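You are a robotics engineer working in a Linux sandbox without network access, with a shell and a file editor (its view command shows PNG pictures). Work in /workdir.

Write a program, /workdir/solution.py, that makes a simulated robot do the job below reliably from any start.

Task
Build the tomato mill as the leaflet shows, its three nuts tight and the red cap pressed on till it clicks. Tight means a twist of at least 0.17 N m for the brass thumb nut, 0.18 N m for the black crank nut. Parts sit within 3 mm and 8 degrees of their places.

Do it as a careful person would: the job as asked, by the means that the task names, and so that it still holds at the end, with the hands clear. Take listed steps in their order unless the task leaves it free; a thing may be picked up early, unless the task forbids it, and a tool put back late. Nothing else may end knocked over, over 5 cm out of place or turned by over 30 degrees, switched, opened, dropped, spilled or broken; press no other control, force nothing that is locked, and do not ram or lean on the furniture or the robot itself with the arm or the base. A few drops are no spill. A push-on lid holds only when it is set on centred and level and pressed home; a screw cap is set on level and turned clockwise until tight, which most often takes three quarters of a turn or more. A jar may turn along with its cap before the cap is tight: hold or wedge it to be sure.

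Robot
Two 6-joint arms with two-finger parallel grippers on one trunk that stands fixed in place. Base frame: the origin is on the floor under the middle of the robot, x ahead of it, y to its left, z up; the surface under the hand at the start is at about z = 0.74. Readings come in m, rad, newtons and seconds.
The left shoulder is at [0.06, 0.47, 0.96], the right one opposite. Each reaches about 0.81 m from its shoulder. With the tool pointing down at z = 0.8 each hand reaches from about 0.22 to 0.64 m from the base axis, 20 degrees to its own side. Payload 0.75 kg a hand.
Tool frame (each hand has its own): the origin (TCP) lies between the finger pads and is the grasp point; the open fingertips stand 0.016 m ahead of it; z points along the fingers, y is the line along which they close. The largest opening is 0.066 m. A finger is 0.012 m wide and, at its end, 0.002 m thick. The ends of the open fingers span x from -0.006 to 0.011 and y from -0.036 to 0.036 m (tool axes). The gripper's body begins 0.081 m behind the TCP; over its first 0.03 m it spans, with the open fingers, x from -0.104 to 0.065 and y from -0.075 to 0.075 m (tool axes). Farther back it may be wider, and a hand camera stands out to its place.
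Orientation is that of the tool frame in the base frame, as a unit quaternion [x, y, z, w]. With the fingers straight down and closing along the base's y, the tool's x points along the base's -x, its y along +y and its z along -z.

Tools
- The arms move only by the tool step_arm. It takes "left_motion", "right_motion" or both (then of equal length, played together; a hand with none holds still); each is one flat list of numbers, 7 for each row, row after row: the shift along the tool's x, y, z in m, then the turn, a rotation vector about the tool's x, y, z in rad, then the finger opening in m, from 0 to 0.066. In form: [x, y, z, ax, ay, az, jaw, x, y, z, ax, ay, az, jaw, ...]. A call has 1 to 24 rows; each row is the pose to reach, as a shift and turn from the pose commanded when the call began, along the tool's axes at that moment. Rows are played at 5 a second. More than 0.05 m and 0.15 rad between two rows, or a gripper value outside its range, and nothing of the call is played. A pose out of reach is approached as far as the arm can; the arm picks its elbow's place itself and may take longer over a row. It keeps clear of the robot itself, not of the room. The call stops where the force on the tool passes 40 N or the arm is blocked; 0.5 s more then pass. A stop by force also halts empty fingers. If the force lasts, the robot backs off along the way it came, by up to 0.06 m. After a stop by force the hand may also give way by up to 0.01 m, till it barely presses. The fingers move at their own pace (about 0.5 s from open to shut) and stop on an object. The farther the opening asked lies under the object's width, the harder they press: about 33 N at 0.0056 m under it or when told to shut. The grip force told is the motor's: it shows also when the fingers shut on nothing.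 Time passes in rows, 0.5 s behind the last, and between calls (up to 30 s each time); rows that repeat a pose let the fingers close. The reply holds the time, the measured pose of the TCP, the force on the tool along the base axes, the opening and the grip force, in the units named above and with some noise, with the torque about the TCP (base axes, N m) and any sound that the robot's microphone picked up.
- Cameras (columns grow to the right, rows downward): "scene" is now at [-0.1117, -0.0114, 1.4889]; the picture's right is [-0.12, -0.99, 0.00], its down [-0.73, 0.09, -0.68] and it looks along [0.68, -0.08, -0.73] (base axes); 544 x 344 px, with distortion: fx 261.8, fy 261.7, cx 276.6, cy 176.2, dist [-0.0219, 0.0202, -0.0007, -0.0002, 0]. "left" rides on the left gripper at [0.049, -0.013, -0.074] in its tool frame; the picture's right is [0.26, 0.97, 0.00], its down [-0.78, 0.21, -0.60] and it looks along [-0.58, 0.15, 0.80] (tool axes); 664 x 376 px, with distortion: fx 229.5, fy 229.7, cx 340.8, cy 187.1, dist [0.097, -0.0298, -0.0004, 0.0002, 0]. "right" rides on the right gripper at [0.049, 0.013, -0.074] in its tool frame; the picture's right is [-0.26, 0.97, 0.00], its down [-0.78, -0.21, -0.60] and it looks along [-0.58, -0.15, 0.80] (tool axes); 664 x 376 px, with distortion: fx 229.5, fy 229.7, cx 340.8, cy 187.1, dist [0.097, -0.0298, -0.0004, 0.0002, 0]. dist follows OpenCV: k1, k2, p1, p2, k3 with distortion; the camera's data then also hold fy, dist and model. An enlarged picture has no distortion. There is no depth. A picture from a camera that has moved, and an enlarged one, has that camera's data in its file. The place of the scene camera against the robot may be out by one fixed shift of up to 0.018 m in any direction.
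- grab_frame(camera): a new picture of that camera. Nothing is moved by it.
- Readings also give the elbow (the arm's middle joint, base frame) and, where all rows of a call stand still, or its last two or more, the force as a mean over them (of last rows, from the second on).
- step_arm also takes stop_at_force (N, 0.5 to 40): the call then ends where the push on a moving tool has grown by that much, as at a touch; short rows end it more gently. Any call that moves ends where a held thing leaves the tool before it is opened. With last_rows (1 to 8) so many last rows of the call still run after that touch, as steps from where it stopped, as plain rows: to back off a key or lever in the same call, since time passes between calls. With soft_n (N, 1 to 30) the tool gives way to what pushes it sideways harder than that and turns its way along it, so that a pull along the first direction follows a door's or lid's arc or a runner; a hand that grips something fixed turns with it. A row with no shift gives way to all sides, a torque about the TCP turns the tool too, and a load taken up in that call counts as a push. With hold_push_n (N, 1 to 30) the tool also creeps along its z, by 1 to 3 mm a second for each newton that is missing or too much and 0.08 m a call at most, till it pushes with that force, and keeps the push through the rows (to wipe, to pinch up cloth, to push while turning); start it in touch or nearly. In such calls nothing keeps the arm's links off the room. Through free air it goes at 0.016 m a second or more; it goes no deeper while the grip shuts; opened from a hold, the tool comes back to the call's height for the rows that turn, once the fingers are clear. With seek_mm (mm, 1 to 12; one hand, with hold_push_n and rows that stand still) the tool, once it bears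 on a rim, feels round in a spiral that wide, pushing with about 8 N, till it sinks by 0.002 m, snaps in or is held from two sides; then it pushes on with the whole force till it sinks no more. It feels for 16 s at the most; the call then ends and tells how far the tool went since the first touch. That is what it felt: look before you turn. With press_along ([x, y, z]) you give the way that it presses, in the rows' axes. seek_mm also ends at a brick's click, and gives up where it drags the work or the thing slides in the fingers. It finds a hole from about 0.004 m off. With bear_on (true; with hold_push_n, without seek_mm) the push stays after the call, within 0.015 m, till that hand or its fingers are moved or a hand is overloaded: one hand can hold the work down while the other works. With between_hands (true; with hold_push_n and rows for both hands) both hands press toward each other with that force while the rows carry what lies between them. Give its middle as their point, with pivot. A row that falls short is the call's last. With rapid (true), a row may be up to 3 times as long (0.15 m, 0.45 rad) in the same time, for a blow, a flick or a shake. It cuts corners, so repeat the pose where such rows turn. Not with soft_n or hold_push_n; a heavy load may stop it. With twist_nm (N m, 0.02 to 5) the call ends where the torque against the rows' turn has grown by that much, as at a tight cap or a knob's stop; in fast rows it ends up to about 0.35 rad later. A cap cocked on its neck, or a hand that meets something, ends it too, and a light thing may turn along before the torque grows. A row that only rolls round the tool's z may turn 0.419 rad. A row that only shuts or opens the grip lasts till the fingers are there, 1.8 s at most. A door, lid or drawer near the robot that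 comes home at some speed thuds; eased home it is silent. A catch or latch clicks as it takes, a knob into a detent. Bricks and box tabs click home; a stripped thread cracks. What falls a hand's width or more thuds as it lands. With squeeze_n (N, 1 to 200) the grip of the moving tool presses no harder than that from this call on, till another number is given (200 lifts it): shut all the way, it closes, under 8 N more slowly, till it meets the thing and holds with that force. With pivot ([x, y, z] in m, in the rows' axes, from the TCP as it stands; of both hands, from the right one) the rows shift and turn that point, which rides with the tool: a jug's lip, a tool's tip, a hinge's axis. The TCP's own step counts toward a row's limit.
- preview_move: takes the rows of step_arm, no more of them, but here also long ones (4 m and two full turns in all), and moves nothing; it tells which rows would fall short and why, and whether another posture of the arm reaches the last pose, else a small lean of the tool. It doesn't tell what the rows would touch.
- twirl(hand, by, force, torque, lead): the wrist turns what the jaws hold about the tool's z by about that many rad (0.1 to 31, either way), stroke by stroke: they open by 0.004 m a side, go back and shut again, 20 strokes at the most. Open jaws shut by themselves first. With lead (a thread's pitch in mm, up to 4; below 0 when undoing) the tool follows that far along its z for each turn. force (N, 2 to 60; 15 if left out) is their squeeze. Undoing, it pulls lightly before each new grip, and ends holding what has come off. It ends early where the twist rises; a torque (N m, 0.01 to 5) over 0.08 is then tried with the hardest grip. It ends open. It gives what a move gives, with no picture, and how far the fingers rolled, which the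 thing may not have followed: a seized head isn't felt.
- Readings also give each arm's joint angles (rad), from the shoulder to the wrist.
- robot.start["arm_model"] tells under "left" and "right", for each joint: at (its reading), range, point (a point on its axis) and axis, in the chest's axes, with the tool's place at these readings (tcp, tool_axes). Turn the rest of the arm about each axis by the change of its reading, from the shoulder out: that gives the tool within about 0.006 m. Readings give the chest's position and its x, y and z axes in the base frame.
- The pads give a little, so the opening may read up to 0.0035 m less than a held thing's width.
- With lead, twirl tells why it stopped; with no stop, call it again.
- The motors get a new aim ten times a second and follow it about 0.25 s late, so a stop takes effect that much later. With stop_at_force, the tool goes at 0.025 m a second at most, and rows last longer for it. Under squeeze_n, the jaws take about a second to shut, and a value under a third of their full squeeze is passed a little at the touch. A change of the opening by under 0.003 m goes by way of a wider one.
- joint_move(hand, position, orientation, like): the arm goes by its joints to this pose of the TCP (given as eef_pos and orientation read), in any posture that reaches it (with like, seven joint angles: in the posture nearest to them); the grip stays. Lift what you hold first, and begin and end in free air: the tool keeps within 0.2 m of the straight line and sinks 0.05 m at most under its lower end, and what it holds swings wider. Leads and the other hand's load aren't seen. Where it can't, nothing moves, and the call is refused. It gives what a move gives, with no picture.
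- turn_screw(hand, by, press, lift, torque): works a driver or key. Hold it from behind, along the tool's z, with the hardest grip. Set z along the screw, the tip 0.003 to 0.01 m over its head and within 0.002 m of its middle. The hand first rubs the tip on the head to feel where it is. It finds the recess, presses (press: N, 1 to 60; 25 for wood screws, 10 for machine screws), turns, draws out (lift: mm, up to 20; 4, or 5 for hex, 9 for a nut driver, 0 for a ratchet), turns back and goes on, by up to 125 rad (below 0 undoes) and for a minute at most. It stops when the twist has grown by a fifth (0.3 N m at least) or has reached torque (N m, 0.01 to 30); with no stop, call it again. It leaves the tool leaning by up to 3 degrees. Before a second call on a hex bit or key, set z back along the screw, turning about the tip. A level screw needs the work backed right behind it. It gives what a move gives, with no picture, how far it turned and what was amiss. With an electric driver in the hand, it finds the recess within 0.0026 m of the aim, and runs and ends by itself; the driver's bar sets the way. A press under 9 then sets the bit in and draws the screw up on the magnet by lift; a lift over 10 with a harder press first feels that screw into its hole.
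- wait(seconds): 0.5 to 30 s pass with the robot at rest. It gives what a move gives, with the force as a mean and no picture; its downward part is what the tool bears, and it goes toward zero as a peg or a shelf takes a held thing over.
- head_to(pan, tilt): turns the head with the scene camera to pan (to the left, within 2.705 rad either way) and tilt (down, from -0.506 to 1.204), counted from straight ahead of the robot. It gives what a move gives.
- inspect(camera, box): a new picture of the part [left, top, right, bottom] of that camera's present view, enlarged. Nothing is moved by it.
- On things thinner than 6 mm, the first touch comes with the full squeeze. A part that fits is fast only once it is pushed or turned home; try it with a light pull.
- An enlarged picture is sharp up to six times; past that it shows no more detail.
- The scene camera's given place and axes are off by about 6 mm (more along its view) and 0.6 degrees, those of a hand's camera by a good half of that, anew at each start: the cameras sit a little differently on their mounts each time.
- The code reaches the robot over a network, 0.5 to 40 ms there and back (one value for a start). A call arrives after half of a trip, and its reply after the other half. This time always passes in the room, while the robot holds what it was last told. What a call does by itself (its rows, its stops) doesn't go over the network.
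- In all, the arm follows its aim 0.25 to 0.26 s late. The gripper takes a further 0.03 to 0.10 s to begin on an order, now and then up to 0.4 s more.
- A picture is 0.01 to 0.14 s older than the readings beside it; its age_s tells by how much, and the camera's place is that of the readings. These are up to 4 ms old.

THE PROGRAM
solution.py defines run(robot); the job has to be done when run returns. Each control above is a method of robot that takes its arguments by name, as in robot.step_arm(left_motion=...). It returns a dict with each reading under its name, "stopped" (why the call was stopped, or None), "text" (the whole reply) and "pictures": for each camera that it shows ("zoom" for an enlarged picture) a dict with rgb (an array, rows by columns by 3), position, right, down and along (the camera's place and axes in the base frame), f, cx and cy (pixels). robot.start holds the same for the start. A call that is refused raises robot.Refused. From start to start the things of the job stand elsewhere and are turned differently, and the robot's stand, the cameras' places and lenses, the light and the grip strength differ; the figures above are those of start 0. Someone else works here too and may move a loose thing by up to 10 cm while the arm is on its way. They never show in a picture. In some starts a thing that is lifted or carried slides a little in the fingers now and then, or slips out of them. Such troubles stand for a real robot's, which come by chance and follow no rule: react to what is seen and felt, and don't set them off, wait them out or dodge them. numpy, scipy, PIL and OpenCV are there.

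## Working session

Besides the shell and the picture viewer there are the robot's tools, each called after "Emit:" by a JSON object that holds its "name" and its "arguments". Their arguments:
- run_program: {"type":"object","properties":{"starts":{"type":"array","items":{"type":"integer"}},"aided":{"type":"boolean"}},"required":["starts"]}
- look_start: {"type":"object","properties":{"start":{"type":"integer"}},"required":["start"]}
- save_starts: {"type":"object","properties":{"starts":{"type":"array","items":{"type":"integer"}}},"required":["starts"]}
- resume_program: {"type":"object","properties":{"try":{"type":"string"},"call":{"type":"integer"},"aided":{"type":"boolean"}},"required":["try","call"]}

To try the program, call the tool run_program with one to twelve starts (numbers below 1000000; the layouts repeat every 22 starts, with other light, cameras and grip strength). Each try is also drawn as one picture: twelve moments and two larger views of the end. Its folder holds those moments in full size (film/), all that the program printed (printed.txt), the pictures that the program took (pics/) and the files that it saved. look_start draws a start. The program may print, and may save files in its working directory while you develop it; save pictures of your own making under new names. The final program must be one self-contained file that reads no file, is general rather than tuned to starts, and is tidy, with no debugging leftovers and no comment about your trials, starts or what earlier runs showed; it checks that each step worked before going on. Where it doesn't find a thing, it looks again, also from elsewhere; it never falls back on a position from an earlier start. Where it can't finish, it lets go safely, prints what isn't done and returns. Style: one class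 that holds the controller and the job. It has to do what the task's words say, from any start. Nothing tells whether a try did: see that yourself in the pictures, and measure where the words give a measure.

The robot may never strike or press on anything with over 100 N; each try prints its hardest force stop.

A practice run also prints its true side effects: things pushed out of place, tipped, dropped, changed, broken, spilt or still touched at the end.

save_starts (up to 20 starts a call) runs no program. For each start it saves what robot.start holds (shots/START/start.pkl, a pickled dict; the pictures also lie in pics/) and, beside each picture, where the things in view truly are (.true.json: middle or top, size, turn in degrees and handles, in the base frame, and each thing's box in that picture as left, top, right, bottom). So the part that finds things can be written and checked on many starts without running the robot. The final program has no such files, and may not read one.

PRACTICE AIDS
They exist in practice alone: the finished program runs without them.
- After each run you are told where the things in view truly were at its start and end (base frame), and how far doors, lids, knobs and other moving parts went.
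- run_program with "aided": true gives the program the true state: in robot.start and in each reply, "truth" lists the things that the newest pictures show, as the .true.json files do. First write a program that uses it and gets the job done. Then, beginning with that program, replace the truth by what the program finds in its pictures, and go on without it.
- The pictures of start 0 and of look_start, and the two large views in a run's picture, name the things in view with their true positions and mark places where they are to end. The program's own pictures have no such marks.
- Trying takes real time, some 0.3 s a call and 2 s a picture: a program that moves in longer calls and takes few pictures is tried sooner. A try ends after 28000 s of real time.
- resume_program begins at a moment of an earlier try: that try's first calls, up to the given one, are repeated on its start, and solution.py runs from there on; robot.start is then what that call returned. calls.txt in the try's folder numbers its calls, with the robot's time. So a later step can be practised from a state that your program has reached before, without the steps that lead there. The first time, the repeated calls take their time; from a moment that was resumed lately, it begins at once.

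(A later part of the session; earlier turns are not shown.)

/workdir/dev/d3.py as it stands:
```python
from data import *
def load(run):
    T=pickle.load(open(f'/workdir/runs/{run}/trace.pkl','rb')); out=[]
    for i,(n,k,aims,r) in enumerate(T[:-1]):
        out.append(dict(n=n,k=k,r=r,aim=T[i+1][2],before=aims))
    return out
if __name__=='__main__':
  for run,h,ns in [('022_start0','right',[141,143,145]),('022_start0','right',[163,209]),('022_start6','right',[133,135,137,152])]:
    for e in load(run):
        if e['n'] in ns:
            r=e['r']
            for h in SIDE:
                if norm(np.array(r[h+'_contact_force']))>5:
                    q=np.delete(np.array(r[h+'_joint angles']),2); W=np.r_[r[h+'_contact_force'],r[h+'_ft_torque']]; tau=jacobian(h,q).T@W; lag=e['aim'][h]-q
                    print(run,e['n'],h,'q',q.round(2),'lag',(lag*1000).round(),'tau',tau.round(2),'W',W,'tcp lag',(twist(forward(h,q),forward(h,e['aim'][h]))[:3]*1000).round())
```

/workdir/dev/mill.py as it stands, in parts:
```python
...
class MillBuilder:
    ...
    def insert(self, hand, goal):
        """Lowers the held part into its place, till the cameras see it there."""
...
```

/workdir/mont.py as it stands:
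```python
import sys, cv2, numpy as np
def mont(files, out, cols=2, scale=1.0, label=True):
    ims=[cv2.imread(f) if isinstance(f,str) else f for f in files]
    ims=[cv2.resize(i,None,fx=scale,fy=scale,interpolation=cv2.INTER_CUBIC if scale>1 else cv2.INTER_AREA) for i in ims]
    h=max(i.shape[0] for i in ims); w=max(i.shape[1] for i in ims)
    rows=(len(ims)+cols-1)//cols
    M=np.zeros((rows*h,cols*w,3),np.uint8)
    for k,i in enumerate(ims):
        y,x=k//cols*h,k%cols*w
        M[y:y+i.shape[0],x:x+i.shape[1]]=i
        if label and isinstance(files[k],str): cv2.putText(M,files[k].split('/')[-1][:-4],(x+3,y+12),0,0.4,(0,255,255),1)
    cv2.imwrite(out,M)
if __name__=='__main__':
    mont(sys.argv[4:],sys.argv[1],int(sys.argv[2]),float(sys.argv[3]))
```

```bash
cd /workdir; cat src/k_hands.py; cat dev/wrap.py dev/full.py
```

```text
    # ------------------------------------------------------------ taking and placing

    def take_hold(self, part, hand, grasp):
        """Closes a hand on a part, looking at it on the way."""
        arm = self.arms[hand]
        self.set_jaw(hand, grasp.opening)
        self.travel(hand, backed(part.pose @ grasp.pose))
        expected = part.pose
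        if not self.look_at(hand, part, 0.02) or norm(twist(expected, part.pose)[:3]) > 0.008:
            raise Astray(part, 'is not where it was')
        self.observe_all(self.snap(hand))
        self.glide(hand, backed(part.pose @ grasp.pose, 0.02))
        if not self.look_at(hand, part):
            raise Astray(part, 'is not where it was')
        self.settle(hand, backed(part.pose @ grasp.pose, 0.012), 4)
        self.glide(hand, part.pose @ grasp.pose, 0.004)
        self.settle(hand, part.pose @ grasp.pose, 2.5)
        self.set_jaw(hand, 0)
        if not grasp.width - 0.005 < arm.opening < grasp.width + 0.004:
            raise Astray(part, 'is not between the fingers')

    def pick(self, part, hand, grasp):
        """Takes a part and lifts it."""
        arm = self.arms[hand]
        self.park(OTHER[hand])
        self.take_hold(part, hand, grasp)
        # Closing centres the part between the pads and turns a flat one along them.
        part.source = part.pose
        seen, planned = inv(self.tool(hand)) @ part.pose, inv(grasp.pose)
        move = twist(planned @ shift(apply(grasp.pose, PADS)), seen @ shift(apply(grasp.pose, PADS)))
        part.hand, part.in_hand, part.mounted = hand, nudged(planned, move * [1, 0, 1, 0, 1, 0], PADS), False
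        arm.held = part
        self.forget(part.slot, HELD_DOUBTS[0])
        self.glide(hand, shift(LIFT * Z) @ self.tool(hand), 0.006)
        self.look_at_held(hand)

    def haul(self, hand, by):
        """Slides what the hand has hold of over the table; gives the way that it has come.

        The waist is soft: where it strains, strokes of the stiffer joints keep the load sliding."""
        arm, start, width = self.arms[hand], self.tool(hand), self.arms[hand].opening
        for stroke in range(40):
            T = self.tool(hand)
            rest = by - (T - start)[:3, 3] * [1, 1, 0]
            if norm(rest) < 0.005 or arm.opening < width - 0.003:
                break
            if stroke % 4 < 2 and abs(arm.aim[0] - arm.q[0]) > 0.8 * WAIST_LEAD:
                outward = unit((T[:3, 3] - shoulder(hand)) * [1, 1, 0])
                rest = rest - outward * (0.03 + max(rest @ outward, 0))
            aim = arm.aim + self.reachable(hand, shift(rest * min(1, 0.025 / norm(rest))) @ T) - arm.q
            aim[0] = np.clip(aim[0], arm.q[0] - WAIST_LEAD, arm.q[0] + WAIST_LEAD)
            self.send(hand, list(np.linspace(arm.aim, aim, 4)[1:]))
        self.relax(hand)
        return (self.tool(hand) - start)[:3, 3] * [1, 1, 0]

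    def let_go(self, hand, opening):
        arm = self.arms[hand]
        arm.held.hand, arm.held = None, None
        self.set_jaw(hand, opening)

    def withdraw(self, hand):
        self.glide(hand, backed(self.tool(hand)), 0.007)

    def look_at_held(self, hand):
        """Measures how the part sits in the fingers; gives the picture."""
        part = self.arms[hand].held
        picture = self.close_up(hand, part)
        if not self.observe(picture, part, HELD_DOUBTS):
            raise Trouble('the %s does not show in the fingers' % part.name)
        return picture

    def over(self, hand, target, height):
        """The tool's pose that holds its part at a height above a target."""
        return target @ shift(height * Z) @ inv(self.arms[hand].held.in_hand)

    def put_down(self, hand, target, opening):
        """Stands the held part on the table."""
        part = self.arms[hand].held
        self.travel(hand, self.over(hand, target, LIFT))
        self.look_at_held(hand)
        self.glide(hand, self.over(hand, target, 0.003), 0.006)
        self.glide(hand, self.over(hand, target, -0.0025), 0.002, learn=False)
        self.let_go(hand, opening)
        self.lay(part, part.pose, 2)
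        self.withdraw(hand)
        if not self.look_at(hand, part):
            raise Astray(part, 'did not stay where it was put')

    def seat(self, part):
        """The pose in which a part belongs in the mill."""
        seat = SEATS[part.name]
        support = self.parts[seat.support].pose
        if seat.support == 'crank':
            return support @ shift(np.array(seat.place) * MM)
        yaw, along = heading(support[:3, 0]), heading(self.parts['stand'].pose[:3, 0])
        yaw = {'rotor': along, 'crank': along + wrap(yaw - along, np.pi / 2)}.get(part.kind, yaw)
        return pose(rot_z(yaw), support[:3, 3] + rot_z(yaw) @ np.array(seat.place) * MM)

    def look_at_seat(self, hand, whole):
        """Measures the held part and the mill beneath it, from its own hand and from the other one."""
        part, other = self.arms[hand].held, OTHER[hand]
        if whole:
            self.observe_mill(self.snap(hand))
            self.observe_mill(self.snap(other, apply(self.parts['stand'].pose, 0.11 * Z), 0.13))
        self.observe_mill(self.look_at_held(hand))
        picture = self.close_up(other, part, 0.02)
        self.observe_mill(picture)
        self.observe(picture, part, [0] + HELD_DOUBTS[1:2])

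    def height(self, part):
        """How far the highest of a part's mating points is above its place."""
        points = np.array(SEATS[part.name].points) * MM
        return (apply(part.pose, points) - points)[:, 2].max() - self.seat(part)[2, 3]

    def mating(self, part):
        """A held part's mating points in the tool's frame."""
        return apply(part.in_hand, np.array(SEATS[part.name].points) * MM)

    def approach(self, hand, turn):
        """Carries the held part over the mill and posts the other hand's camera; gives its goal by height."""
        part, other = self.arms[hand].held, OTHER[hand]

        def goal(height, aside=np.zeros(3), yaw=0.0):
            return self.over(hand, shift(aside) @ self.seat(part) @ turn @ spin(yaw), height)

        self.travel(hand, goal(SEATS[part.name].clear * MM))
        self.set_jaw(other, OPEN)
        self.follow(other, self.route(other, self.choose_lookout(other, part)))
        self.look_at_seat(hand, True)
        return goal

    def hover(self, hand, goal):
        """Brings the held part just over its seat, looks once more, and sets the shoulder going downward."""
        arm = self.arms[hand]
        height = (SEATS[arm.held.name].entry + 7) * MM
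        self.glide(hand, goal(height), 0.005)
        self.look_at_seat(hand, False)
        self.settle(hand, goal(height), 2.5, self.mating(arm.held))
        for _ in range(2):
            self.run_through(hand, [arm.q + [0, 0.003, 0, 0, 0, 0]])

    def feel_round(self, hand, goal, radius):
        """Lets the held part circle and turn a little on what it bears on."""
        part = self.arms[hand].held
        level, turn = (part.pose - self.seat(part))[2, 3], {'hopper': 6, 'bridge': 6, 'crank': 30}.get(part.kind, 0)
        sizes = radius * np.r_[np.linspace(0.3, 1, 12), 1, 1, 1, 0.7, 0.3, 0]
        self.steer(hand, [goal(level, size * rot_z(0.85 * i)[0], turn * size * np.sin(1.3 * i))
                          for i, size in enumerate(sizes)], self.mating(part))

    def sink(self, hand, goal):
        """Lowers the held part till it bears, and feels round as long as that is short of its place."""
        arm = self.arms[hand]
        part, seat, free = arm.held, SEATS[arm.held.name], arm.force[2]
        aimed, felt_at, felt, waited = (part.pose - self.seat(part))[2, 3], np.inf, 0, 0
        while True:
            level, points = (part.pose - self.seat(part))[2, 3], self.mating(part)
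            bearing = arm.force[2] - free > TOUCH and level - aimed > 0.003 or level - aimed > LEAD
            felt = felt if felt_at - level < 0.0015 else 0
            if level < -0.003 or bearing and (level < seat.floor * MM or felt == 3):
                return
            if bearing:
                felt_at, felt = level, felt + 1
                self.feel_round(hand, goal, (0.8 + 0.9 * felt) * MM)
                continue
            off = norm((apply(goal(level), points) - apply(self.tool(hand), points))[:, :2]).max()
            wait = -0.5 < level / MM - seat.entry < 3.5 and off > 0.6 * MM and waited < 5
            J = jacobian(hand, arm.q + arm.error[:6])
            if level / MM > seat.entry - 3:
                # The shoulder alone lowers the part almost straight, whenever it breaks free.
                drop = 0 if wait else 1.5 * MM
                step = np.eye(6)[1] * -drop / (lever(self.tool(hand)[:3, 3], part.pose[:3, 3]) @ J)[2, 1]
            else:
                drop = 3 * MM if level / MM > seat.floor + 2 else 2 * MM
                step = np.linalg.solve(J, -drop * np.eye(6)[2])
            aimed, waited = aimed - drop, waited + wait
            self.steer(hand, [goal(level)], points, step)

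    def insert(self, hand, goal):
        """Lowers the held part into its place, till the cameras see it there."""
        part = self.arms[hand].held
        for _ in range(4):
            self.hover(hand, goal)
            for _ in range(2):
                self.sink(hand, goal)
                self.jostle()
                self.look_at_seat(hand, False)
                if self.height(part) < (SEATS[part.name].floor + 0.5) * MM:
                    return
                self.relax(hand)
                if self.height(part) > (SEATS[part.name].entry - 3) * MM:
                    break
        raise Trouble('the %s does not go into its place' % part.name)

    def release(self, hand, opening, height=0.0):
        """Lets go of a part that has gone into its place, or onto its thread at some height."""
        part = self.arms[hand].held
        self.relax(hand)
        self.let_go(hand, opening)
        seat = self.seat(part)
        part.pose, part.mounted = seat @ shift(height * Z) @ spin(heading(part.pose[:3, 0]) - heading(seat[:3, 0])), True
        self.tie(part, self.parts[SEATS[part.name].support], spread(0.7, 0.7, 1, 0.5, 0.5, 1))

    def sits(self, part):
        """Whether both hands' cameras show a part in its place."""
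        seen = []
        for hand in SIDE:
            picture = self.close_up(hand, part, 0.02)
            self.observe_mill(picture)
            seen.append(self.observe(picture, part, [0, spread(2, 2, 4, 3, 3, 5)]))
        if not any(seen):
            raise Astray(part, 'does not show in its place')
        off = twist(self.seat(part), part.pose)
        return norm(off[:2]) < 0.003 and self.height(part) < 0.003 and angle(part.pose[:3, 2], Z) < 0.12

    def over_nut(self, hand, part):
        """The tool's pose round a nut, pointing straight down and rolled as it is."""
        R = self.tool(hand)[:3, :3]
        return pose(rot(np.cross(R[:, 2], -Z)) @ R, part.pose[:3, 3] + NUT_GRASP * Z)

    def start_nut(self, hand, rolls):
        """Gives the held nut its first turn under a light push and lets go of it on its thread."""
        part = self.arms[hand].held
        self.roll(hand, rolls[1], 0, twist_nm=0.15)
        self.jostle()
        self.look_at_seat(hand, False)
        if self.height(part) > SEATS[part.name].floor * MM:
            raise Trouble('the %s does not take its thread' % part.name)
        self.release(hand, NUT_OPENING, self.height(part))

    def tighten(self, hand, limit):
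        """Turns a nut in small steps, till it bears the twist wanted or the fingers begin to roll off it.

        Gives the greatest twist that it has borne."""
        arm = self.arms[hand]
        roll, borne = SIDE[hand] * arm.aim[5] + 0.1, 0.0
        self.roll(hand, roll, NUT_OPENING)
        friction = arm.twist
        self.roll(hand, roll, 0)
        start, width = self.tool(hand), arm.opening
        while borne < TIGHT and roll < limit:
            roll += 0.25 if borne < 0.07 else 0.1
            self.unhindered(hand, self.roll(hand, roll, 0))
            borne = max(borne, arm.twist - friction)
            if norm((self.tool(hand) - start)[:2, 3]) > 0.003 or arm.opening < width - 0.0015:
                break
        return borne

    def screw(self, part, hand, rolls):
        """Runs a nut down its thread in strokes between two rolls, and tightens it."""
        arm, snug, borne = self.arms[hand], self.height(part) < 0, [0.0]
        for _ in range(int(80 / np.ptp(rolls)) + 6):
            self.roll(hand, rolls[0], NUT_OPENING)
            picture = self.close_up(hand, part)
            self.track(picture, *self.groups()[0])
            if not self.observe(picture, part, [spread(0.2, 0.2, 0.4, 0.2, 0.2, 0), spread(2, 2, 2, 1, 1, 0)]):
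                raise Astray(part, 'does not show on its thread')
            self.settle(hand, self.over_nut(hand, part), 2.5)
            start = SIDE[hand] * arm.q[5]
            if snug:
                borne.append(self.tighten(hand, rolls[1]))
                snug = borne[-1] > 0.07
            else:
                pace = 0.41 if self.height(part) > 0.0018 else 0.2
                if self.roll(hand, rolls[1], 0, pace, twist_nm=0.08)['stopped']:
                    self.relax(hand)
                    snug = True
            part.pose = shift(-Z * PITCH * (SIDE[hand] * arm.q[5] - start) / (2 * np.pi)) @ part.pose
            # Fingers that roll off early still prove the twist, if they have reached it twice.
            if borne[-1] > TIGHT or sorted(borne)[-2:][0] > 0.8 * TIGHT:
                self.set_jaw(hand, NUT_OPENING)
                self.jostle()
                return
        raise Trouble('the %s does not get tight' % part.name)

    def press(self, hand):
        """Pushes the held cap down harder and harder, as long as it keeps to the pin; tells whether it clicked."""
        arm, cap = self.arms[hand], self.arms[hand].held
        q, free, way = arm.q, arm.force[2], np.sign(-jacobian(hand, arm.q)[2].round(1))
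        for push in range(3, 70, 3):
            reply = self.send(hand, [self.aim_for(hand, q, way, -push * Z)])
            off = (cap.pose - self.seat(cap))[:3, 3]
            if 'click' in reply['text'] or reply['stopped'] or arm.force[2] - free > 28 or off[2] < -0.004:
                break
        self.jostle()
        return 'click' in reply['text']
"""Development wrapper: traces, overlays, checkpoints."""
import sys,pickle,time,functools,traceback,os,glob
sys.path.insert(0,'/workdir/dev')
from data import *
class Proxy:
    def __init__(s,robot,n=0): s.r=robot; s.n=n; s.start=robot.start; s.Refused=robot.Refused; s.clock=0; s.last=None; s.truth={}; s.heard=None
    def __getattr__(s,name):
        f=getattr(s.r,name)
        def call(**k):
            s.n+=1; r=f(**k); s.last=r; s.clock=r.get('clock',s.clock)
            if r.get('truth'): s.truth=r['truth']
            if s.heard: s.heard(name,k,r)
            return r
        return call
def fmt(x):
    if isinstance(x,SimpleNamespace): return getattr(x,'name',getattr(x,'camera','ns'))
    if isinstance(x,np.ndarray): return str((x[:3,3]*1000).round(1)) if x.shape==(4,4) else str(x.round(3)) if x.size<8 else 'arr'
    if isinstance(x,Grasp): return 'G(tilt %.2f)'%x.tilt
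    if isinstance(x,Transfer): return 'T(%.1f %s %s)'%(x.cost,x.hand,fmt(x.grasp))
    if isinstance(x,float): return '%.4f'%x
    if callable(x) or isinstance(x,(list,tuple)): return '.'
    return str(x)
def mmdeg(x): return np.r_[x[:3]*1000,np.degrees(x[3:])].round(1)
TRACED='survey lay_out move_aside drag_stand fetch mount pick put_down approach insert regain screw start_nut press back_off align_crank'.split()
SAVED='survey lay_out fetch mount'.split()
class Dev(MillBuilder):
    overlays=True; verbose=True
    def setup(s):
        s.trace=[]; s.out=open('log.txt','a'); s.depth=0; s.quiet=False; s.robot.heard=s.heard; os.makedirs('ov',exist_ok=True)
    def heard(s,name,k,r):
        if name=='inspect': return
        extra=[l for l in r['text'].split('\n') if l and not l.startswith(('left','right','chest','head','clock','truth','stops so'))]
        if r.get('stopped') or extra: s.log('!',' / '.join(extra)[:300],[a for a in r if not a.startswith(('left','right','chest','head','clock','truth','stop','text','pictures'))])
        s.trace.append((s.robot.n,{a:b for a,b in k.items() if 'motion' not in a},{h:s.arms[h].aim for h in SIDE},{a:b for a,b in r.items() if a not in('text','pictures','truth')}))
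    def log(s,*a): print('%4d %6.1f'%(s.robot.n,s.robot.clock),'  '*s.depth+' '.join(str(x) for x in a),file=s.out,flush=True)
    def save(s,label,**extra):
        d={k:v for k,v in vars(s).items() if k not in('robot','out','lenses','pending','trace')}
        d['lenses']={c:{k:v for k,v in L.items()} for c,L in s.lenses.items()}
        pickle.dump((d,extra),open('ck_%04d_%s.pkl'%(s.robot.n,label.replace(' ','_')),'wb'))
    def flush(s):
        p=getattr(s,'pending',None); s.pending=None
        if p and s.overlays and not s.quiet and p.tried:
            s.placed(p); im=cv2.resize(p.rgb[:,:,::-1],None,fx=1.5,fy=1.5,interpolation=cv2.INTER_CUBIC)
            for part,ok in p.tried:
                if part.pose is not None: draw(p,[(part.shape,part.pose)],s.screens_for(p,part),scale=1.5,im=im,pixels=6,colour=((0,255,255) if part.hand else (255,255,0)) if ok else (0,0,255))
            cv2.imwrite('ov/%04d_%s.jpg'%(p.n,p.camera),im,[cv2.IMWRITE_JPEG_QUALITY,88])
            s.log('see',p.camera[0],'; '.join(p.notes))
    def snap(s,*a):
        s.flush(); p=super().snap(*a); p.tried=[]; p.notes=[]; p.n=s.robot.n; s.pending=p; return p
    def read(s,reply):
        s.flush(); return super().read(reply)
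    def absorb(s,H,prior,found):
        s.found=found; super().absorb(H,prior,found)
    def observe(s,picture,part,*a):
        s.found=None; old=mill.match; got=[]
        def spy(*a,**k): got.append(old(*a,**k)); return got[-1]
        mill.match=spy
        try: r=super().observe(picture,part,*a)
        finally: mill.match=old
        if got and not s.quiet:
            f=s.found or max(got,key=lambda g:g.share); picture.tried.append((part,r)); mv=mmdeg(f.move)
            picture.notes.append('%s%s%s %.2f/%d %s'%('' if r else 'NO ',part.kind,'*%d'%[g is f for g in got].index(True) if len(got)>1 else '',f.share,f.count,' '.join('%g'%v for v in mv) if np.abs(mv).max()>0.75 else ''))
        return r
    def settle(s,hand,goal,slack,points=(PADS,)):
        n=s.robot.n; r=super().settle(hand,goal,slack,points); T=s.tool(hand)
        s.log('settle',s.robot.n-n,mmdeg(np.r_[np.mean(apply(T,points)-apply(goal,points),axis=0),twist(goal,T)[3:]])); return r
    def survey(s):
        s.quiet=True; super().survey(); s.quiet=False
    def offs(s,p):
        T=p.pose; G=s.seat(p); return 'off %s tilt %.1f yaw %.1f'%(((T-G)[:3,3]*1000).round(1),np.degrees(angle(T[:3,2],Z)),np.degrees(wrap(heading(T[:3,0])-heading(G[:3,0]),np.pi/2)))
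    def sits(s,p):
        r=super().sits(p); s.flush(); s.log('SITS' if r else 'NOT SITS',p.name,s.offs(p)); return r
    def roll(s,hand,to,jaw,*a,**k):
        q=s.arms[hand].q[5]; r=super().roll(hand,to,jaw,*a,**k); A=s.arms[hand]
        if getattr(s,'tight',None) is not None: s.tight.append('%.2f|%.1f|%.1f'%(A.twist,A.opening*1000,norm((s.tool(hand)-s.tight0)[:2,3])*1000))
        elif jaw==0: s.log('roll %.2f'%(SIDE[hand]*(A.q[5]-q)),k,'twist %.2f'%A.twist,s.state(hand),[s.offs(p) for p in s.parts.values() if p.kind in('brass','black') and p.mounted and norm((p.pose-s.tool(hand))[:3,3])<0.04])
        return r
    def tighten(s,hand,limit):
        s.tight=[]; s.tight0=s.tool(hand)
        try: r=super().tighten(hand,limit)
        finally: s.log('TIGHTEN',' '.join(s.tight)); s.tight=None
        s.log('borne %.2f'%r); return r
    def haul(s,hand,by):
        s.hauling=[s.tool(hand)]; r=super().haul(hand,by); s.log('HAUL',hand,(by*1000).round(),' '.join(s.hauling[1:])); s.hauling=None; return r
    def move_group(s,parts,move,doubt):
        if np.any(move): s.log('GROUP',parts[0].name,mmdeg(move))
        super().move_group(parts,move,doubt)
    def send(s,hand,aims,**k):
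        r=super().send(hand,aims,**k)
        A=s.arms[hand]
        if getattr(s,'pressing',0): s.log(s.state(hand))
        if getattr(s,'hauling',0): s.hauling.append('%.0f,%.0f|%.0f|%.0f'%(*((s.tool(hand)-s.hauling[0])[:2,3]*1000),(A.aim-A.q)[0]*1000,norm(A.force)))
        return r
    def press(s,hand):
        s.pressing=1; r=super().press(hand); s.pressing=0; return r
    def state(s,hand):
        a=s.arms[hand]; t=''
        if a.held and a.held.name in SEATS and s.parts[SEATS[a.held.name].support].mounted: t=s.offs(a.held)
        return t+' F %s w %.1f'%(a.force.round(1),a.opening*1000)
    def steer(s,hand,goals,points,step=np.zeros(6)):
        r=super().steer(hand,goals,points,step); p=s.arms[hand].held
        if p: T=p.pose; G=s.seat(p); s.trail=getattr(s,'trail',[])+['%s%.1f,%.1f,%.1f|%.0f'%('W' if len(goals)>1 else 'v' if step.any() else '',*((T-G)[:3,3]*1000),s.arms[hand].force[2])]
        return r
    def sink(s,hand,*a,**k):
        s.trail=['sink '+s.state(hand)+' ::']
        try: super().sink(hand,*a,**k)
        finally: s.log(' '.join(s.trail),'::',s.state(hand))
    def look_at_seat(s,hand,whole):
        super().look_at_seat(hand,whole); s.flush(); s.log('seen',s.state(hand))
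    def finish(s):
        s.flush(); pickle.dump(s.trace,open('trace.pkl','wb')); s.log('END cpu %.0f'%time.process_time())
def traced(name):
    f=getattr(Dev,name,None)
    if f is None: return
    def g(s,*a,**k):
        s.flush(); s.log(name,*[fmt(x) for x in a if name not in('sink','feel_round') or isinstance(x,float)]); s.depth+=1; t=time.process_time()
        try: r=f(s,*a,**k)
        except Trouble as e:
            if not getattr(e,'told',0): s.log('TROUBLE',type(e).__name__,e); e.told=1
            raise
        finally: s.flush(); s.depth-=1
        if r is not None and not isinstance(r,np.ndarray): s.log('->',fmt(r))
        if name in SAVED: s._pic=None; s.save(name+''.join('_'+x.name for x in a if isinstance(x,SimpleNamespace)),result=r if isinstance(r,Transfer) else None,args=[x for x in a if isinstance(x,(str,np.ndarray))])
        return r
    setattr(Dev,name,g)
for n in TRACED: traced(n)
def begin(robot,ck=None):
    if ck:
        f=glob.glob('/workdir/runs/'+ck+'*')[-1]; d,extra=pickle.load(open(f,'rb')); m=Dev.__new__(Dev); vars(m).update(d); m.robot=Proxy(robot,int(f.split('ck_')[1][:4])); m.extra=extra
        for p in m.parts.values(): p.shape=SHAPES[p.kind]; vars(p).setdefault('hand',None)
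    else: m=Dev(Proxy(robot))
    m.setup(); return m
import sys; sys.path.insert(0,'/workdir/dev')
from wrap import *
def run(robot):
    m=begin(robot)
    try: m.build()
    except Exception as e: m.log(traceback.format_exc()); print(repr(e))
    m.finish()
```

View /workdir/start0/pics/000_scene.png

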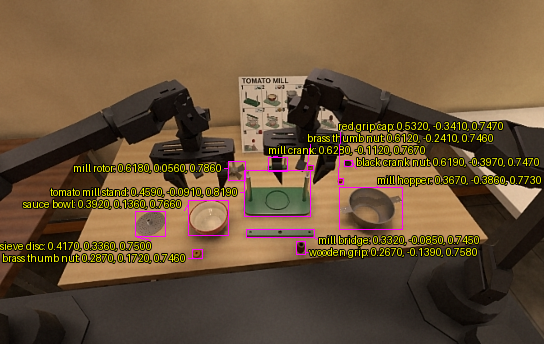

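```bash
cd /workdir; cat lg; W=260 ./lg 023_start1 270 330; echo; W=260 ./lg 023_start12 455 495; ls runs/023_start1
```

```text
#!/bin/bash
# lg RUN [from] [to]
cat /workdir/runs/$1/log.txt | sed -E 's/(left|right) joints allow a turn about the tool.s z of: \[[^]]*\]( \/ )?//g; s/stops so far: [0-9]+( \/ )?//; s/ \["(left|right) joints allow.*//; s/ \[.stops so far.\]//' | grep -v '! *$' | awk -v a=${2:-0} -v b=${3:-99999} '$1>=a && $1<=b {$2=""; print}' | cut -c1-${W:-900}
271  see r hopper*0 0.74/270 ; stand 0.86/212 0.3 -0.4 -1.1 -0.2 0 0.1
272  see l stand 0.91/474 ; hopper*0 0.83/301 -0.2 -1.8 -1 0.1 -0.3 -0.9
272  seen off [ 0.7 -0.4 29.2] tilt 0.5 yaw -1.0 F [0.3 0.5 0.7] w 2.2
275  settle 3 [ 0. 0.6 -0.4 -0.2 -0.5 0.2]
302  sink off [ 4.9 -0.5 29.3] tilt 1.3 yaw -0.3 F [0.9 0.6 0.5] w 2.2 :: v3.0,-3.1,24.8|0 2.5,-2.1,24.7|-1 2.1,-2.0,24.4|-1 2.1,-1.9,24.4|-1 2.0,-1.9,24.4|-1 2.0,-1.9,24.4|-1 v2.0,-1.8,24.2|-1 v2.1,-0.6,23.8|0 v1.7,-0.2,23.3|0 v1.7,-0.5,23.0|1 v1.8,-0.2,22.4|
303  see r hopper*1 0.86/307 3.9 -6.9 2.1 -7 -5.2 -3.6; stand 0.93/222 0.1 -1 0.7 0.1 0 -0.2
304  see l stand 0.88/443 -0.2 1.4 0.4 -0.1 -0 0; hopper*1 0.88/463 0.2 -0.3 -0.8 0.5 -1.4 -6.2
304  seen off [ 7.2 -19.1 -1.3] tilt 10.3 yaw -11.0 F [ 0. -1.7 -0.8] w 2.2
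311  sink off [ 7.3 -19.5 -1.4] tilt 10.3 yaw -11.1 F [ 1.9 0.6 -2.1] w 2.2 :: v7.1,-8.9,0.5|-1 v7.0,-7.4,0.3|0 v7.0,-7.1,0.2|1 v6.7,-6.7,0.1|1 v6.7,-6.2,-1.0|1 v6.8,-6.2,-2.0|1 :: off [ 6.8 -6.2 -2. ] tilt 11.5 yaw -4.3 F [-1.4 0.2 0.7] w 3.1
312  see r hopper*1 0.83/338 3.7 -3.7 2.2 1.2 -0.3 -2.7; stand 0.90/267 -0.5 -1.2 1.2 0.1 -0.1 -0.4
313  see l stand 0.90/418 0.3 1.1 0.4 -0.1 -0 0.3; hopper*0 0.85/460 0.2 -0.6 0.1 0.3 -0.5 -2.4
313  seen off [10.3 -9.5 -0.1] tilt 10.9 yaw -9.3 F [-1.4 0.2 0.7] w 3.1
316  TROUBLE Trouble the hopper does not show in the fingers
316  see r NO hopper*2 0.51/410 9.7 -30.5 21.2 -9.4 -4.6 -14.1
316  Traceback (most recent call last):
316  back_off left
318  back_off right
321  put_down right [ 360. -404.7 740. ] 0.0202
325  see r hopper*2 0.88/352 -1.9 -2.2 0.8 -5.2 11.4 -0.4
329  see r hopper 0.86/395
329  mount grip
329  fetch grip
329  move_aside grip [368.9 -43.7 739.9]
329  -> False
329  TROUBLE Trouble there is no way to bring the grip to the mill
329  Traceback (most recent call last):
329  END cpu 68

456  TIGHTEN 0.05|38.4|0.5 0.09|23.9|0.8 0.33|23.9|0.8
456  borne 0.28
459  see l stand 0.99/122 -0.3 0.1 1.6 0.1 0.3 0.1; hopper 0.72/53 ; bridge 0.98/61 ; brass 0.79/157 0.2 0.7 -1 0.1 -0.1 -0.1; brass*0 0.79/157 -0 0.4 -1 0 -0.1 -0.1
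460  see r hopper 0.99/259 0.1 1.2 -0.3 -0.1 -0.1 -0; bridge 0.98/859 -0.5 -3.2 1.1 -0.4 0.6 -0.1; brass 0.77/115 -0.2 0.1 0.8 -0.1 0 0.1; brass*1 0.87/115 0.2 6.9 -1.5 0.9 -0.4 -0
460  SITS first brass nut off [-0. 1.3 0.3] tilt 0.7 yaw -26.1
460  back_off left
462  back_off right
464  mount grip
464  fetch grip
464  pick grip right G(tilt 0.15)
468  see r grip 0.87/172 -1.7 0.7 0.3 -0.1 0.1 0
470  see r brass 0.91/34 0.2 -0.7 0.9 0 -0 0; grip 0.98/63 0.2 0.1 -1.1 -0 -0 -0
472  see r grip 0.97/206 -0.4 0.1 0.9 0.1 0.1 0
479  settle 8 [ 0.6 1.7 3.6 -0.1 0.2 -0.4]
488  settle 8 [ 0.3 6.3 7.5 0.6 -0.2 0.6]
489  TROUBLE Astray the grip is not between the fingers
489  Traceback (most recent call last):
489  END cpu 88
calls.txt
ck_0049_survey.pkl
ck_0249_lay_out.pkl
ck_0261_fetch_hopper.pkl
film
film.png
log.txt
ov
pics
printed.txt
solution.py
trace.pkl
```

```bash
cd /workdir; W=1400 ./lg 023_start1 249 304; ls runs/023_start1/ov | tail -20; ls runs/023_start12/ov | tail -8; python mont.py v/a.jpg 3 0.6 runs/023_start1/ov/027[12]* runs/023_start1/ov/030[34]* runs/023_start1/ov/0313* runs/023_start1/ov/0316*
```

```text
249  see l stand 0.90/325 4.1 5.1 -0.5 -0.1 0 4.3
249  move_aside grip [368.1 -43.4 740. ]
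249  -> False
249  move_aside grip [368.1 -43.4 740. ]
249  -> False
249  move_aside grip [368.1 -43.4 740. ]
249  -> False
249  mount hopper
249  fetch hopper
249  pick hopper right G(tilt 0.00)
253  see r hopper 0.86/381 0.4 0.8 0.4 -0.1 -0.2 0
255  see r hopper 0.87/320 ; bridge 1.00/62 ; crank 0.84/83 1.7 -0.6 -1.5 -0.1 0 -0; brass 0.65/43 -0.4 0.5 -1.5 -0 -0 0
257  see r hopper 0.84/357
257  settle 1 [ 1. 0.8 -0.2 -0.1 -0.1 0.2]
258  settle 0 [ 0.7 0.1 -0.6 0.2 -0.2 -0. ]
261  see r hopper*1 0.85/271 -6.1 -0.3 -1.7 1.2 -0.9 -3.1
261  -> T(0.1 right G(tilt 0.00))
261  approach right [0. 0. 0.]
266  see r stand 0.93/201 1.1 -0.5 -1.8 -0.2 -0.1 0.4
267  see l stand 0.89/550 2 0.9 0.2 0 -0.5 0.3
268  see r hopper*0 0.79/270 -0.3 -0.8 0.4 -0.1 0.2 -0.1; stand 0.93/200 0.3 0.5 -0.9 -0 -0.1 0.2
269  see l stand 0.93/440 ; hopper*0 1.00/66
269  seen off [-0.4 -2.9 57.1] tilt 0.9 yaw -0.4 F [-0.4 -0.4 -0.9] w 2.2
269  -> .
269  insert right .
271  see r hopper*0 0.74/270 ; stand 0.86/212 0.3 -0.4 -1.1 -0.2 0 0.1
272  see l stand 0.91/474 ; hopper*0 0.83/301 -0.2 -1.8 -1 0.1 -0.3 -0.9
272  seen off [ 0.7 -0.4 29.2] tilt 0.5 yaw -1.0 F [0.3 0.5 0.7] w 2.2
275  settle 3 [ 0. 0.6 -0.4 -0.2 -0.5 0.2]
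302  sink off [ 4.9 -0.5 29.3] tilt 1.3 yaw -0.3 F [0.9 0.6 0.5] w 2.2 :: v3.0,-3.1,24.8|0 2.5,-2.1,24.7|-1 2.1,-2.0,24.4|-1 2.1,-1.9,24.4|-1 2.0,-1.9,24.4|-1 2.0,-1.9,24.4|-1 v2.0,-1.8,24.2|-1 v2.1,-0.6,23.8|0 v1.7,-0.2,23.3|0 v1.7,-0.5,23.0|1 v1.8,-0.2,22.4|3 v1.8,-0.5,21.5|3 v1.9,-0.4,21.3|3 v1.8,-0.4,20.5|5 W2.8,1.7,20.7|4 v2.4,0.4,20.2|4 v2.5,0.4,20.1|4 v3.0,0.5,19.6|6 W3.7,-3.7,13.3|2 v3.2,-0.6,13.0|2 v2.6,-0.3,10.3|4 v3.1,0.5,9.4|5 W2.8,0.7,8.4|4 v2.8,0.7,8.1|7 W0.9,-7.7,-3.2|-1 :: off [ 0.9 -7.7 -3.2] tilt 2.3 yaw -1.1 F [ 0. -1.7 -0.8] w 2.2
303  see r hopper*1 0.86/307 3.9 -6.9 2.1 -7 -5.2 -3.6; stand 0.93/222 0.1 -1 0.7 0.1 0 -0.2
304  see l stand 0.88/443 -0.2 1.4 0.4 -0.1 -0 0; hopper*1 0.88/463 0.2 -0.3 -0.8 0.5 -1.4 -6.2
304  seen off [ 7.2 -19.1 -1.3] tilt 10.3 yaw -11.0 F [ 0. -1.7 -0.8] w 2.2
0212_left.jpg
0214_left.jpg
0249_left.jpg
0253_right.jpg
0254_right.jpg
0256_right.jpg
0261_right.jpg
0266_right.jpg
0267_left.jpg
0268_right.jpg
0269_left.jpg
0271_right.jpg
0272_left.jpg
0303_right.jpg
0304_left.jpg
0312_right.jpg
0313_left.jpg
0316_right.jpg
0324_right.jpg
0329_right.jpg
0440_left.jpg
0446_left.jpg
0450_left.jpg
0459_left.jpg
0460_right.jpg
0468_right.jpg
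0469_right.jpg
0471_right.jpg
```

View /workdir/v/a.jpg

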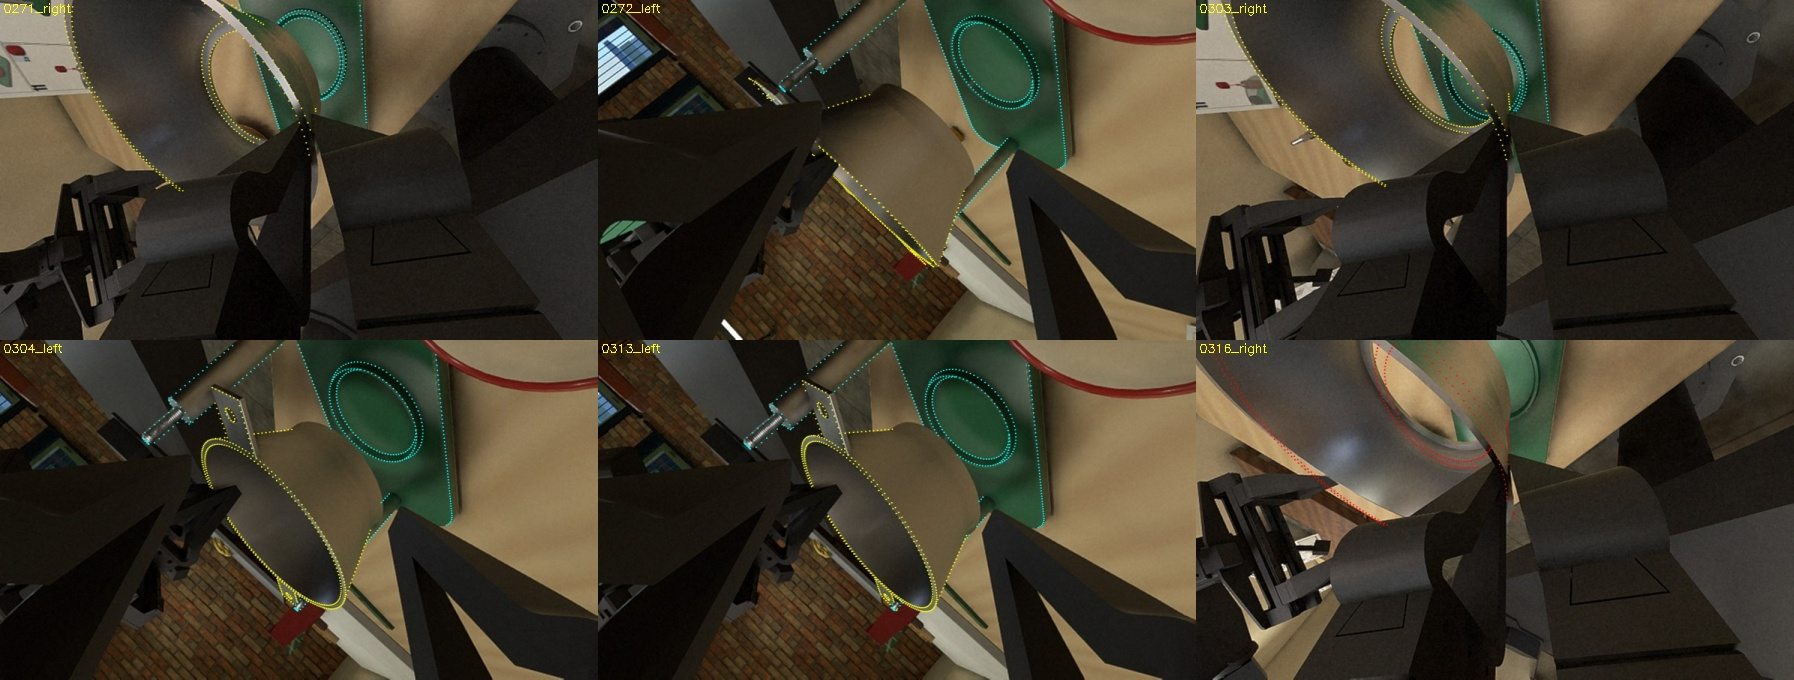

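```bash
cd /workdir; cat dev/k2.py; cat > dev/k4.py <<'E'
import sys,pickle
sys.path.insert(0,'/workdir/dev')
from data import *
run,hand,a,b=sys.argv[1],sys.argv[2],int(sys.argv[3]),int(sys.argv[4])
tr=pickle.load(open('/workdir/runs/%s/trace.pkl'%run,'rb'))
np.set_printoptions(suppress=True,linewidth=200)
last=None
for i,(n,k,aims,r) in enumerate(tr):
    if a<=n<=b and i+1<len(tr):
        q=np.delete(np.array(r[hand+'_joint angles']),2); aim=tr[i+1][2][hand]
        if last is None: print('q',q); last=q; la=aim
        print(n,'dq',((q-last)*1000).round().astype(int),'daim',((aim-la)*1000).round().astype(int),'lag',((aim-q)*1000).round().astype(int),(np.array(r[hand+'_eef_pos'])*1000).round(1),r[hand+'_contact_force'],r[hand+'_opening']); last=q; la=aim
E
python dev/k4.py 023_start1 right 269 290; python dev/k4.py 023_start12 right 466 489
```

```text
import sys; sys.path.insert(0,'/workdir/dev')
from d3 import *
np.set_printoptions(linewidth=200,suppress=True)
def show(run,h,ns):
    for e in load(run):
        if e['n'] in ns and h+'_joint angles' in e['r']:
            r=e['r']; q=np.delete(np.array(r[h+'_joint angles']),2); W=np.r_[r[h+'_contact_force'],r[h+'_ft_torque']]; tau=-jacobian(h,q).T@W; lag=e['aim'][h]-q
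            print(e['n'],'q',q.round(3),'lag',(lag*1000).round(),'tau',tau.round(2),'F',W[:3],'tcp',(twist(forward(h,q),forward(h,e['aim'][h]))[:3]*1000).round(), 'w',r[h+'_opening'],r['stopped'] and 'STOP')
if __name__=='__main__':
    show(sys.argv[1],sys.argv[2],range(int(sys.argv[3]),int(sys.argv[4])+1))
q [ 1.1   0.25  1.86 -0.34  0.7  -0.97]
270 dq [0 0 0 0 0 0] daim [0 0 0 0 0 0] lag [-3  2  1 15 -7 -4] [305.7 -79.2 902.1] [0.3, 0.5, 0.7] 0.0022
273 dq [ -3   0   2  19   0 -35] daim [ -6 -26  -4  17  -3 -37] lag [ -6 -25  -5  13 -10  -6] [304.7 -80.  900.9] [1.7, 3.4, -4.0] 0.0022
274 dq [-2 -2  0  2  0 -3] daim [-2 -3  2  1 -3 -1] lag [ -6 -25  -3  12 -14  -4] [305.3 -80.1 901.8] [0.8, 2.3, -4.1] 0.0022
275 dq [ 0  0  0 -9 -5  5] daim [  8  14   0 -14   0  17] lag [  2 -11  -3   6  -9   8] [306.3 -79.5 902.4] [1.9, 0.4, -2.2] 0.0022
276 dq [  0   0   0 -12  -2  10] daim [ 0 15  0  1  3 -7] lag [ 2  4 -3 19 -3 -8] [307.9 -79.8 902.7] [0.9, 0.7, 0.7] 0.0022
277 dq [  0   4   0 -12  -3  13] daim [  0   2   0 -13  -2   9] lag [  2   2  -3  18  -3 -12] [309.4 -79.9 901.5] [0.9, 0.6, 0.5] 0.0022
278 dq [0 5 0 7 8 0] daim [ 0  3  0 16  5 -9] lag [  2   0  -3  27  -6 -21] [308.2 -81.6 898.1] [-0.9, -1.7, 0.0] 0.0022
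279 dq [ 0  2  0  5 -3  0] daim [  0   0   0   1 -10   1] lag [  2  -2  -3  23 -13 -20] [307.7 -80.8 898. ] [-0.5, -1.3, -0.9] 0.0022
280 dq [ 0  0  0  2  0 -4] daim [0 0 0 0 0 0] lag [  2  -2  -3  21 -13 -16] [307.5 -80.7 897.8] [-0.1, -0.9, -1.0] 0.0022
281 dq [0 0 0 0 0 0] daim [0 0 0 0 0 0] lag [  2  -2  -3  22 -13 -16] [307.4 -80.7 897.8] [-0.5, -1.6, -1.2] 0.0022
282 dq [0 0 0 0 0 0] daim [0 0 0 0 0 1] lag [  2  -2  -3  21 -13 -16] [307.4 -80.6 897.7] [-0.9, -1.9, -0.7] 0.0022
283 dq [0 0 0 0 0 0] daim [0 0 0 0 0 0] lag [  2  -2  -3  21 -12 -16] [307.4 -80.6 897.7] [-0.5, -1.3, -0.6] 0.0022
284 dq [0 0 0 0 0 0] daim [0 3 0 0 0 0] lag [  2   1  -3  21 -12 -16] [307.4 -80.5 897.5] [-1.4, -2.6, -0.6] 0.0022
285 dq [ 0  2  0  0 -5  0] daim [0 3 0 0 0 0] lag [  2   2  -3  21  -7 -16] [307.4 -79.7 896.9] [0.2, -1.0, 0.4] 0.0022
286 dq [ 0  1  0  2 -2 -3] daim [ 0  3  0 -1  7  1] lag [  2   3  -3  17   1 -11] [307.1 -79.5 896.5] [-0.6, -0.4, 0.2] 0.0022
287 dq [0 0 0 0 0 0] daim [0 3 0 0 0 0] lag [  2   6  -3  17   1 -11] [307.1 -79.6 896.2] [-1.1, -1.2, 1.1] 0.0022
288 dq [ 0  2  2 -2 -2  0] daim [ 0  3  0  0 -1  0] lag [  2   7  -5  19   2 -10] [307.2 -79.4 895.6] [-0.4, -1.5, 3.1] 0.0022
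289 dq [0 2 0 0 0 0] daim [ 0  3  0 -1 -1  1] lag [ 2  8 -5 18  1 -9] [307.3 -79.5 894.8] [-1.8, -2.5, 3.2] 0.0022
290 dq [ 0  0 -2  0  0  0] daim [ 0  3  0  1 -1  0] lag [  2  11  -3  19   1 -10] [307.3 -79.5 894.5] [-1.2, -2.1, 2.9] 0.0022
q [ 0.35  0.29  1.81  1.02  1.37 -1.33]
466 dq [0 0 0 0 0 0] daim [0 0 0 0 0 0] lag [ 15 -16  16 -14 -23  19] [ 364.6 -183.4  968. ] [-0.2, -0.3, -1.4] 0.0431
467 dq [ 117  542 -761 -973 -253 1281] daim [ 107  538 -743 -994 -245 1291] lag [  5 -20  34 -35 -16  29] [ 571.5 -205.8  827.5] [-5.6, -3.1, 0.3] 0.0431
470 dq [ 10  71 -19  -1 -49  -2] daim [ -1  70  -5   0 -60 -10] lag [ -6 -21  47 -34 -27  21] [ 573.2 -199.1  793.5] [-5.6, -2.6, 3.2] 0.0431
472 dq [-23   0  10 -11 -34   0] daim [ -9  -2  23   0 -29  -3] lag [  8 -23  60 -23 -23  19] [ 582.7 -211.3  791. ] [4.4, -0.2, 5.9] 0.0434
473 dq [ 11   0  23  16 -12  -3] daim [ 4  0 11 13 -5 -2] lag [  1 -23  48 -25 -15  20] [ 574.6 -205.   784.5] [1.4, 0.4, 1.6] 0.0431
474 dq [ 0  7 -5 -2 30 -4] daim [ -4  14 -19 -13  32  -2] lag [ -3 -16  35 -36 -13  22] [ 570.  -207.5  781.2] [-5.2, -2.5, 2.7] 0.0431
475 dq [ -4   2 -11   0  -7  -5] daim [ -4  -7  -6  -2 -17   0] lag [ -4 -25  40 -38 -22  27] [ 574.8 -207.5  783.6] [-5.3, -1.7, 0.3] 0.0431
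476 dq [ 0  0  0 -3 -2 10] daim [-2  2  9 -1  0 13] lag [ -6 -24  49 -36 -20  30] [ 575.5 -208.   783.6] [-1.8, -0.4, 1.3] 0.0431
477 dq [ 0  0  4 -6 -3 -1] daim [ -3   0   3  -1  -1 -13] lag [ -9 -24  47 -31 -18  18] [ 575.4 -209.3  782.2] [0.5, 0.3, 1.1] 0.0431
478 dq [-5  0  0  9  8 -2] daim [ -3   0 -16   6  16  -1] lag [ -6 -23  32 -33 -10  19] [ 574.3 -211.1  781.8] [-2.3, -0.6, 0.0] 0.0431
479 dq [  0   2 -12 -10   4   7] daim [ 10   0   0 -14 -12  18] lag [  4 -25  44 -37 -26  29] [ 577.7 -211.4  784.9] [-6.5, -2.6, 1.6] 0.0431
480 dq [-14  26 -23   7  -9  -5] daim [-10  35   6  21 -24 -19] lag [  7 -16  73 -23 -41  15] [ 584.8 -215.2  777.4] [-3.3, -3.0, 9.6] 0.0434
481 dq [  0  -4   9 -11 -21  -9] daim [ 18  -8   6 -14  -1  -1] lag [ 25 -20  71 -26 -21  23] [ 587.  -216.6  776. ] [4.7, 0.1, 7.5] 0.0434
482 dq [ 2  0  1  5 -3  3] daim [ 8 -2  9 13 -5 13] lag [ 30 -22  79 -18 -23  33] [ 586.7 -214.5  776.7] [4.9, -1.8, 9.1] 0.0434
483 dq [ 3 -5  9 -5 -5 -3] daim [  4  -1   8 -12  -3 -13] lag [ 31 -19  78 -26 -21  23] [ 585.6 -214.9  776.5] [2.8, -2.5, 11.0] 0.0434
484 dq [  0  12 -26   0  55   7] daim [  3  16 -31  12  41  12] lag [ 34 -15  73 -14 -35  29] [ 580.2 -216.   775.8] [-4.8, -6.1, 10.5] 0.0434
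485 dq [  0  -3   9  -2 -28   0] daim [  2  -8  19   1 -26 -12] lag [ 36 -20  83 -11 -33  17] [ 583.6 -214.9  776.4] [4.8, -2.4, 10.4] 0.0437
486 dq [  2  -7  14   0 -12   0] daim [  2  -4  13   1 -11  -1] lag [ 36 -17  82 -10 -32  16] [ 582.9 -214.7  776.2] [5.4, -2.5, 11.4] 0.0437
487 dq [  0 -16  35   4 -29  -4] daim [  2  -6  16   1 -16  -1] lag [ 38  -8  63 -13 -19  19] [ 580.6 -215.4  775.6] [3.2, -3.4, 13.4] 0.0437
488 dq [ 12  14 -35  12  28  -8] daim [  2  13 -54   1  28   0] lag [ 28  -8  44 -24 -18  26] [ 579.1 -206.   776.9] [-4.7, -5.7, 7.4] 0.0434
```

```bash
cd /workdir; python mont.py v/a.jpg 3 0.6 runs/023_start12/ov/046[89]* runs/023_start12/ov/0471*; ls runs/023_start12/film
```

```text
00_0s.png
01_29s.png
02_56s.png
03_110s.png
04_138s.png
05_174s.png
06_230s.png
07_290s.png
08_360s.png
09_444s.png
10_548s.png
11_661s.png
```

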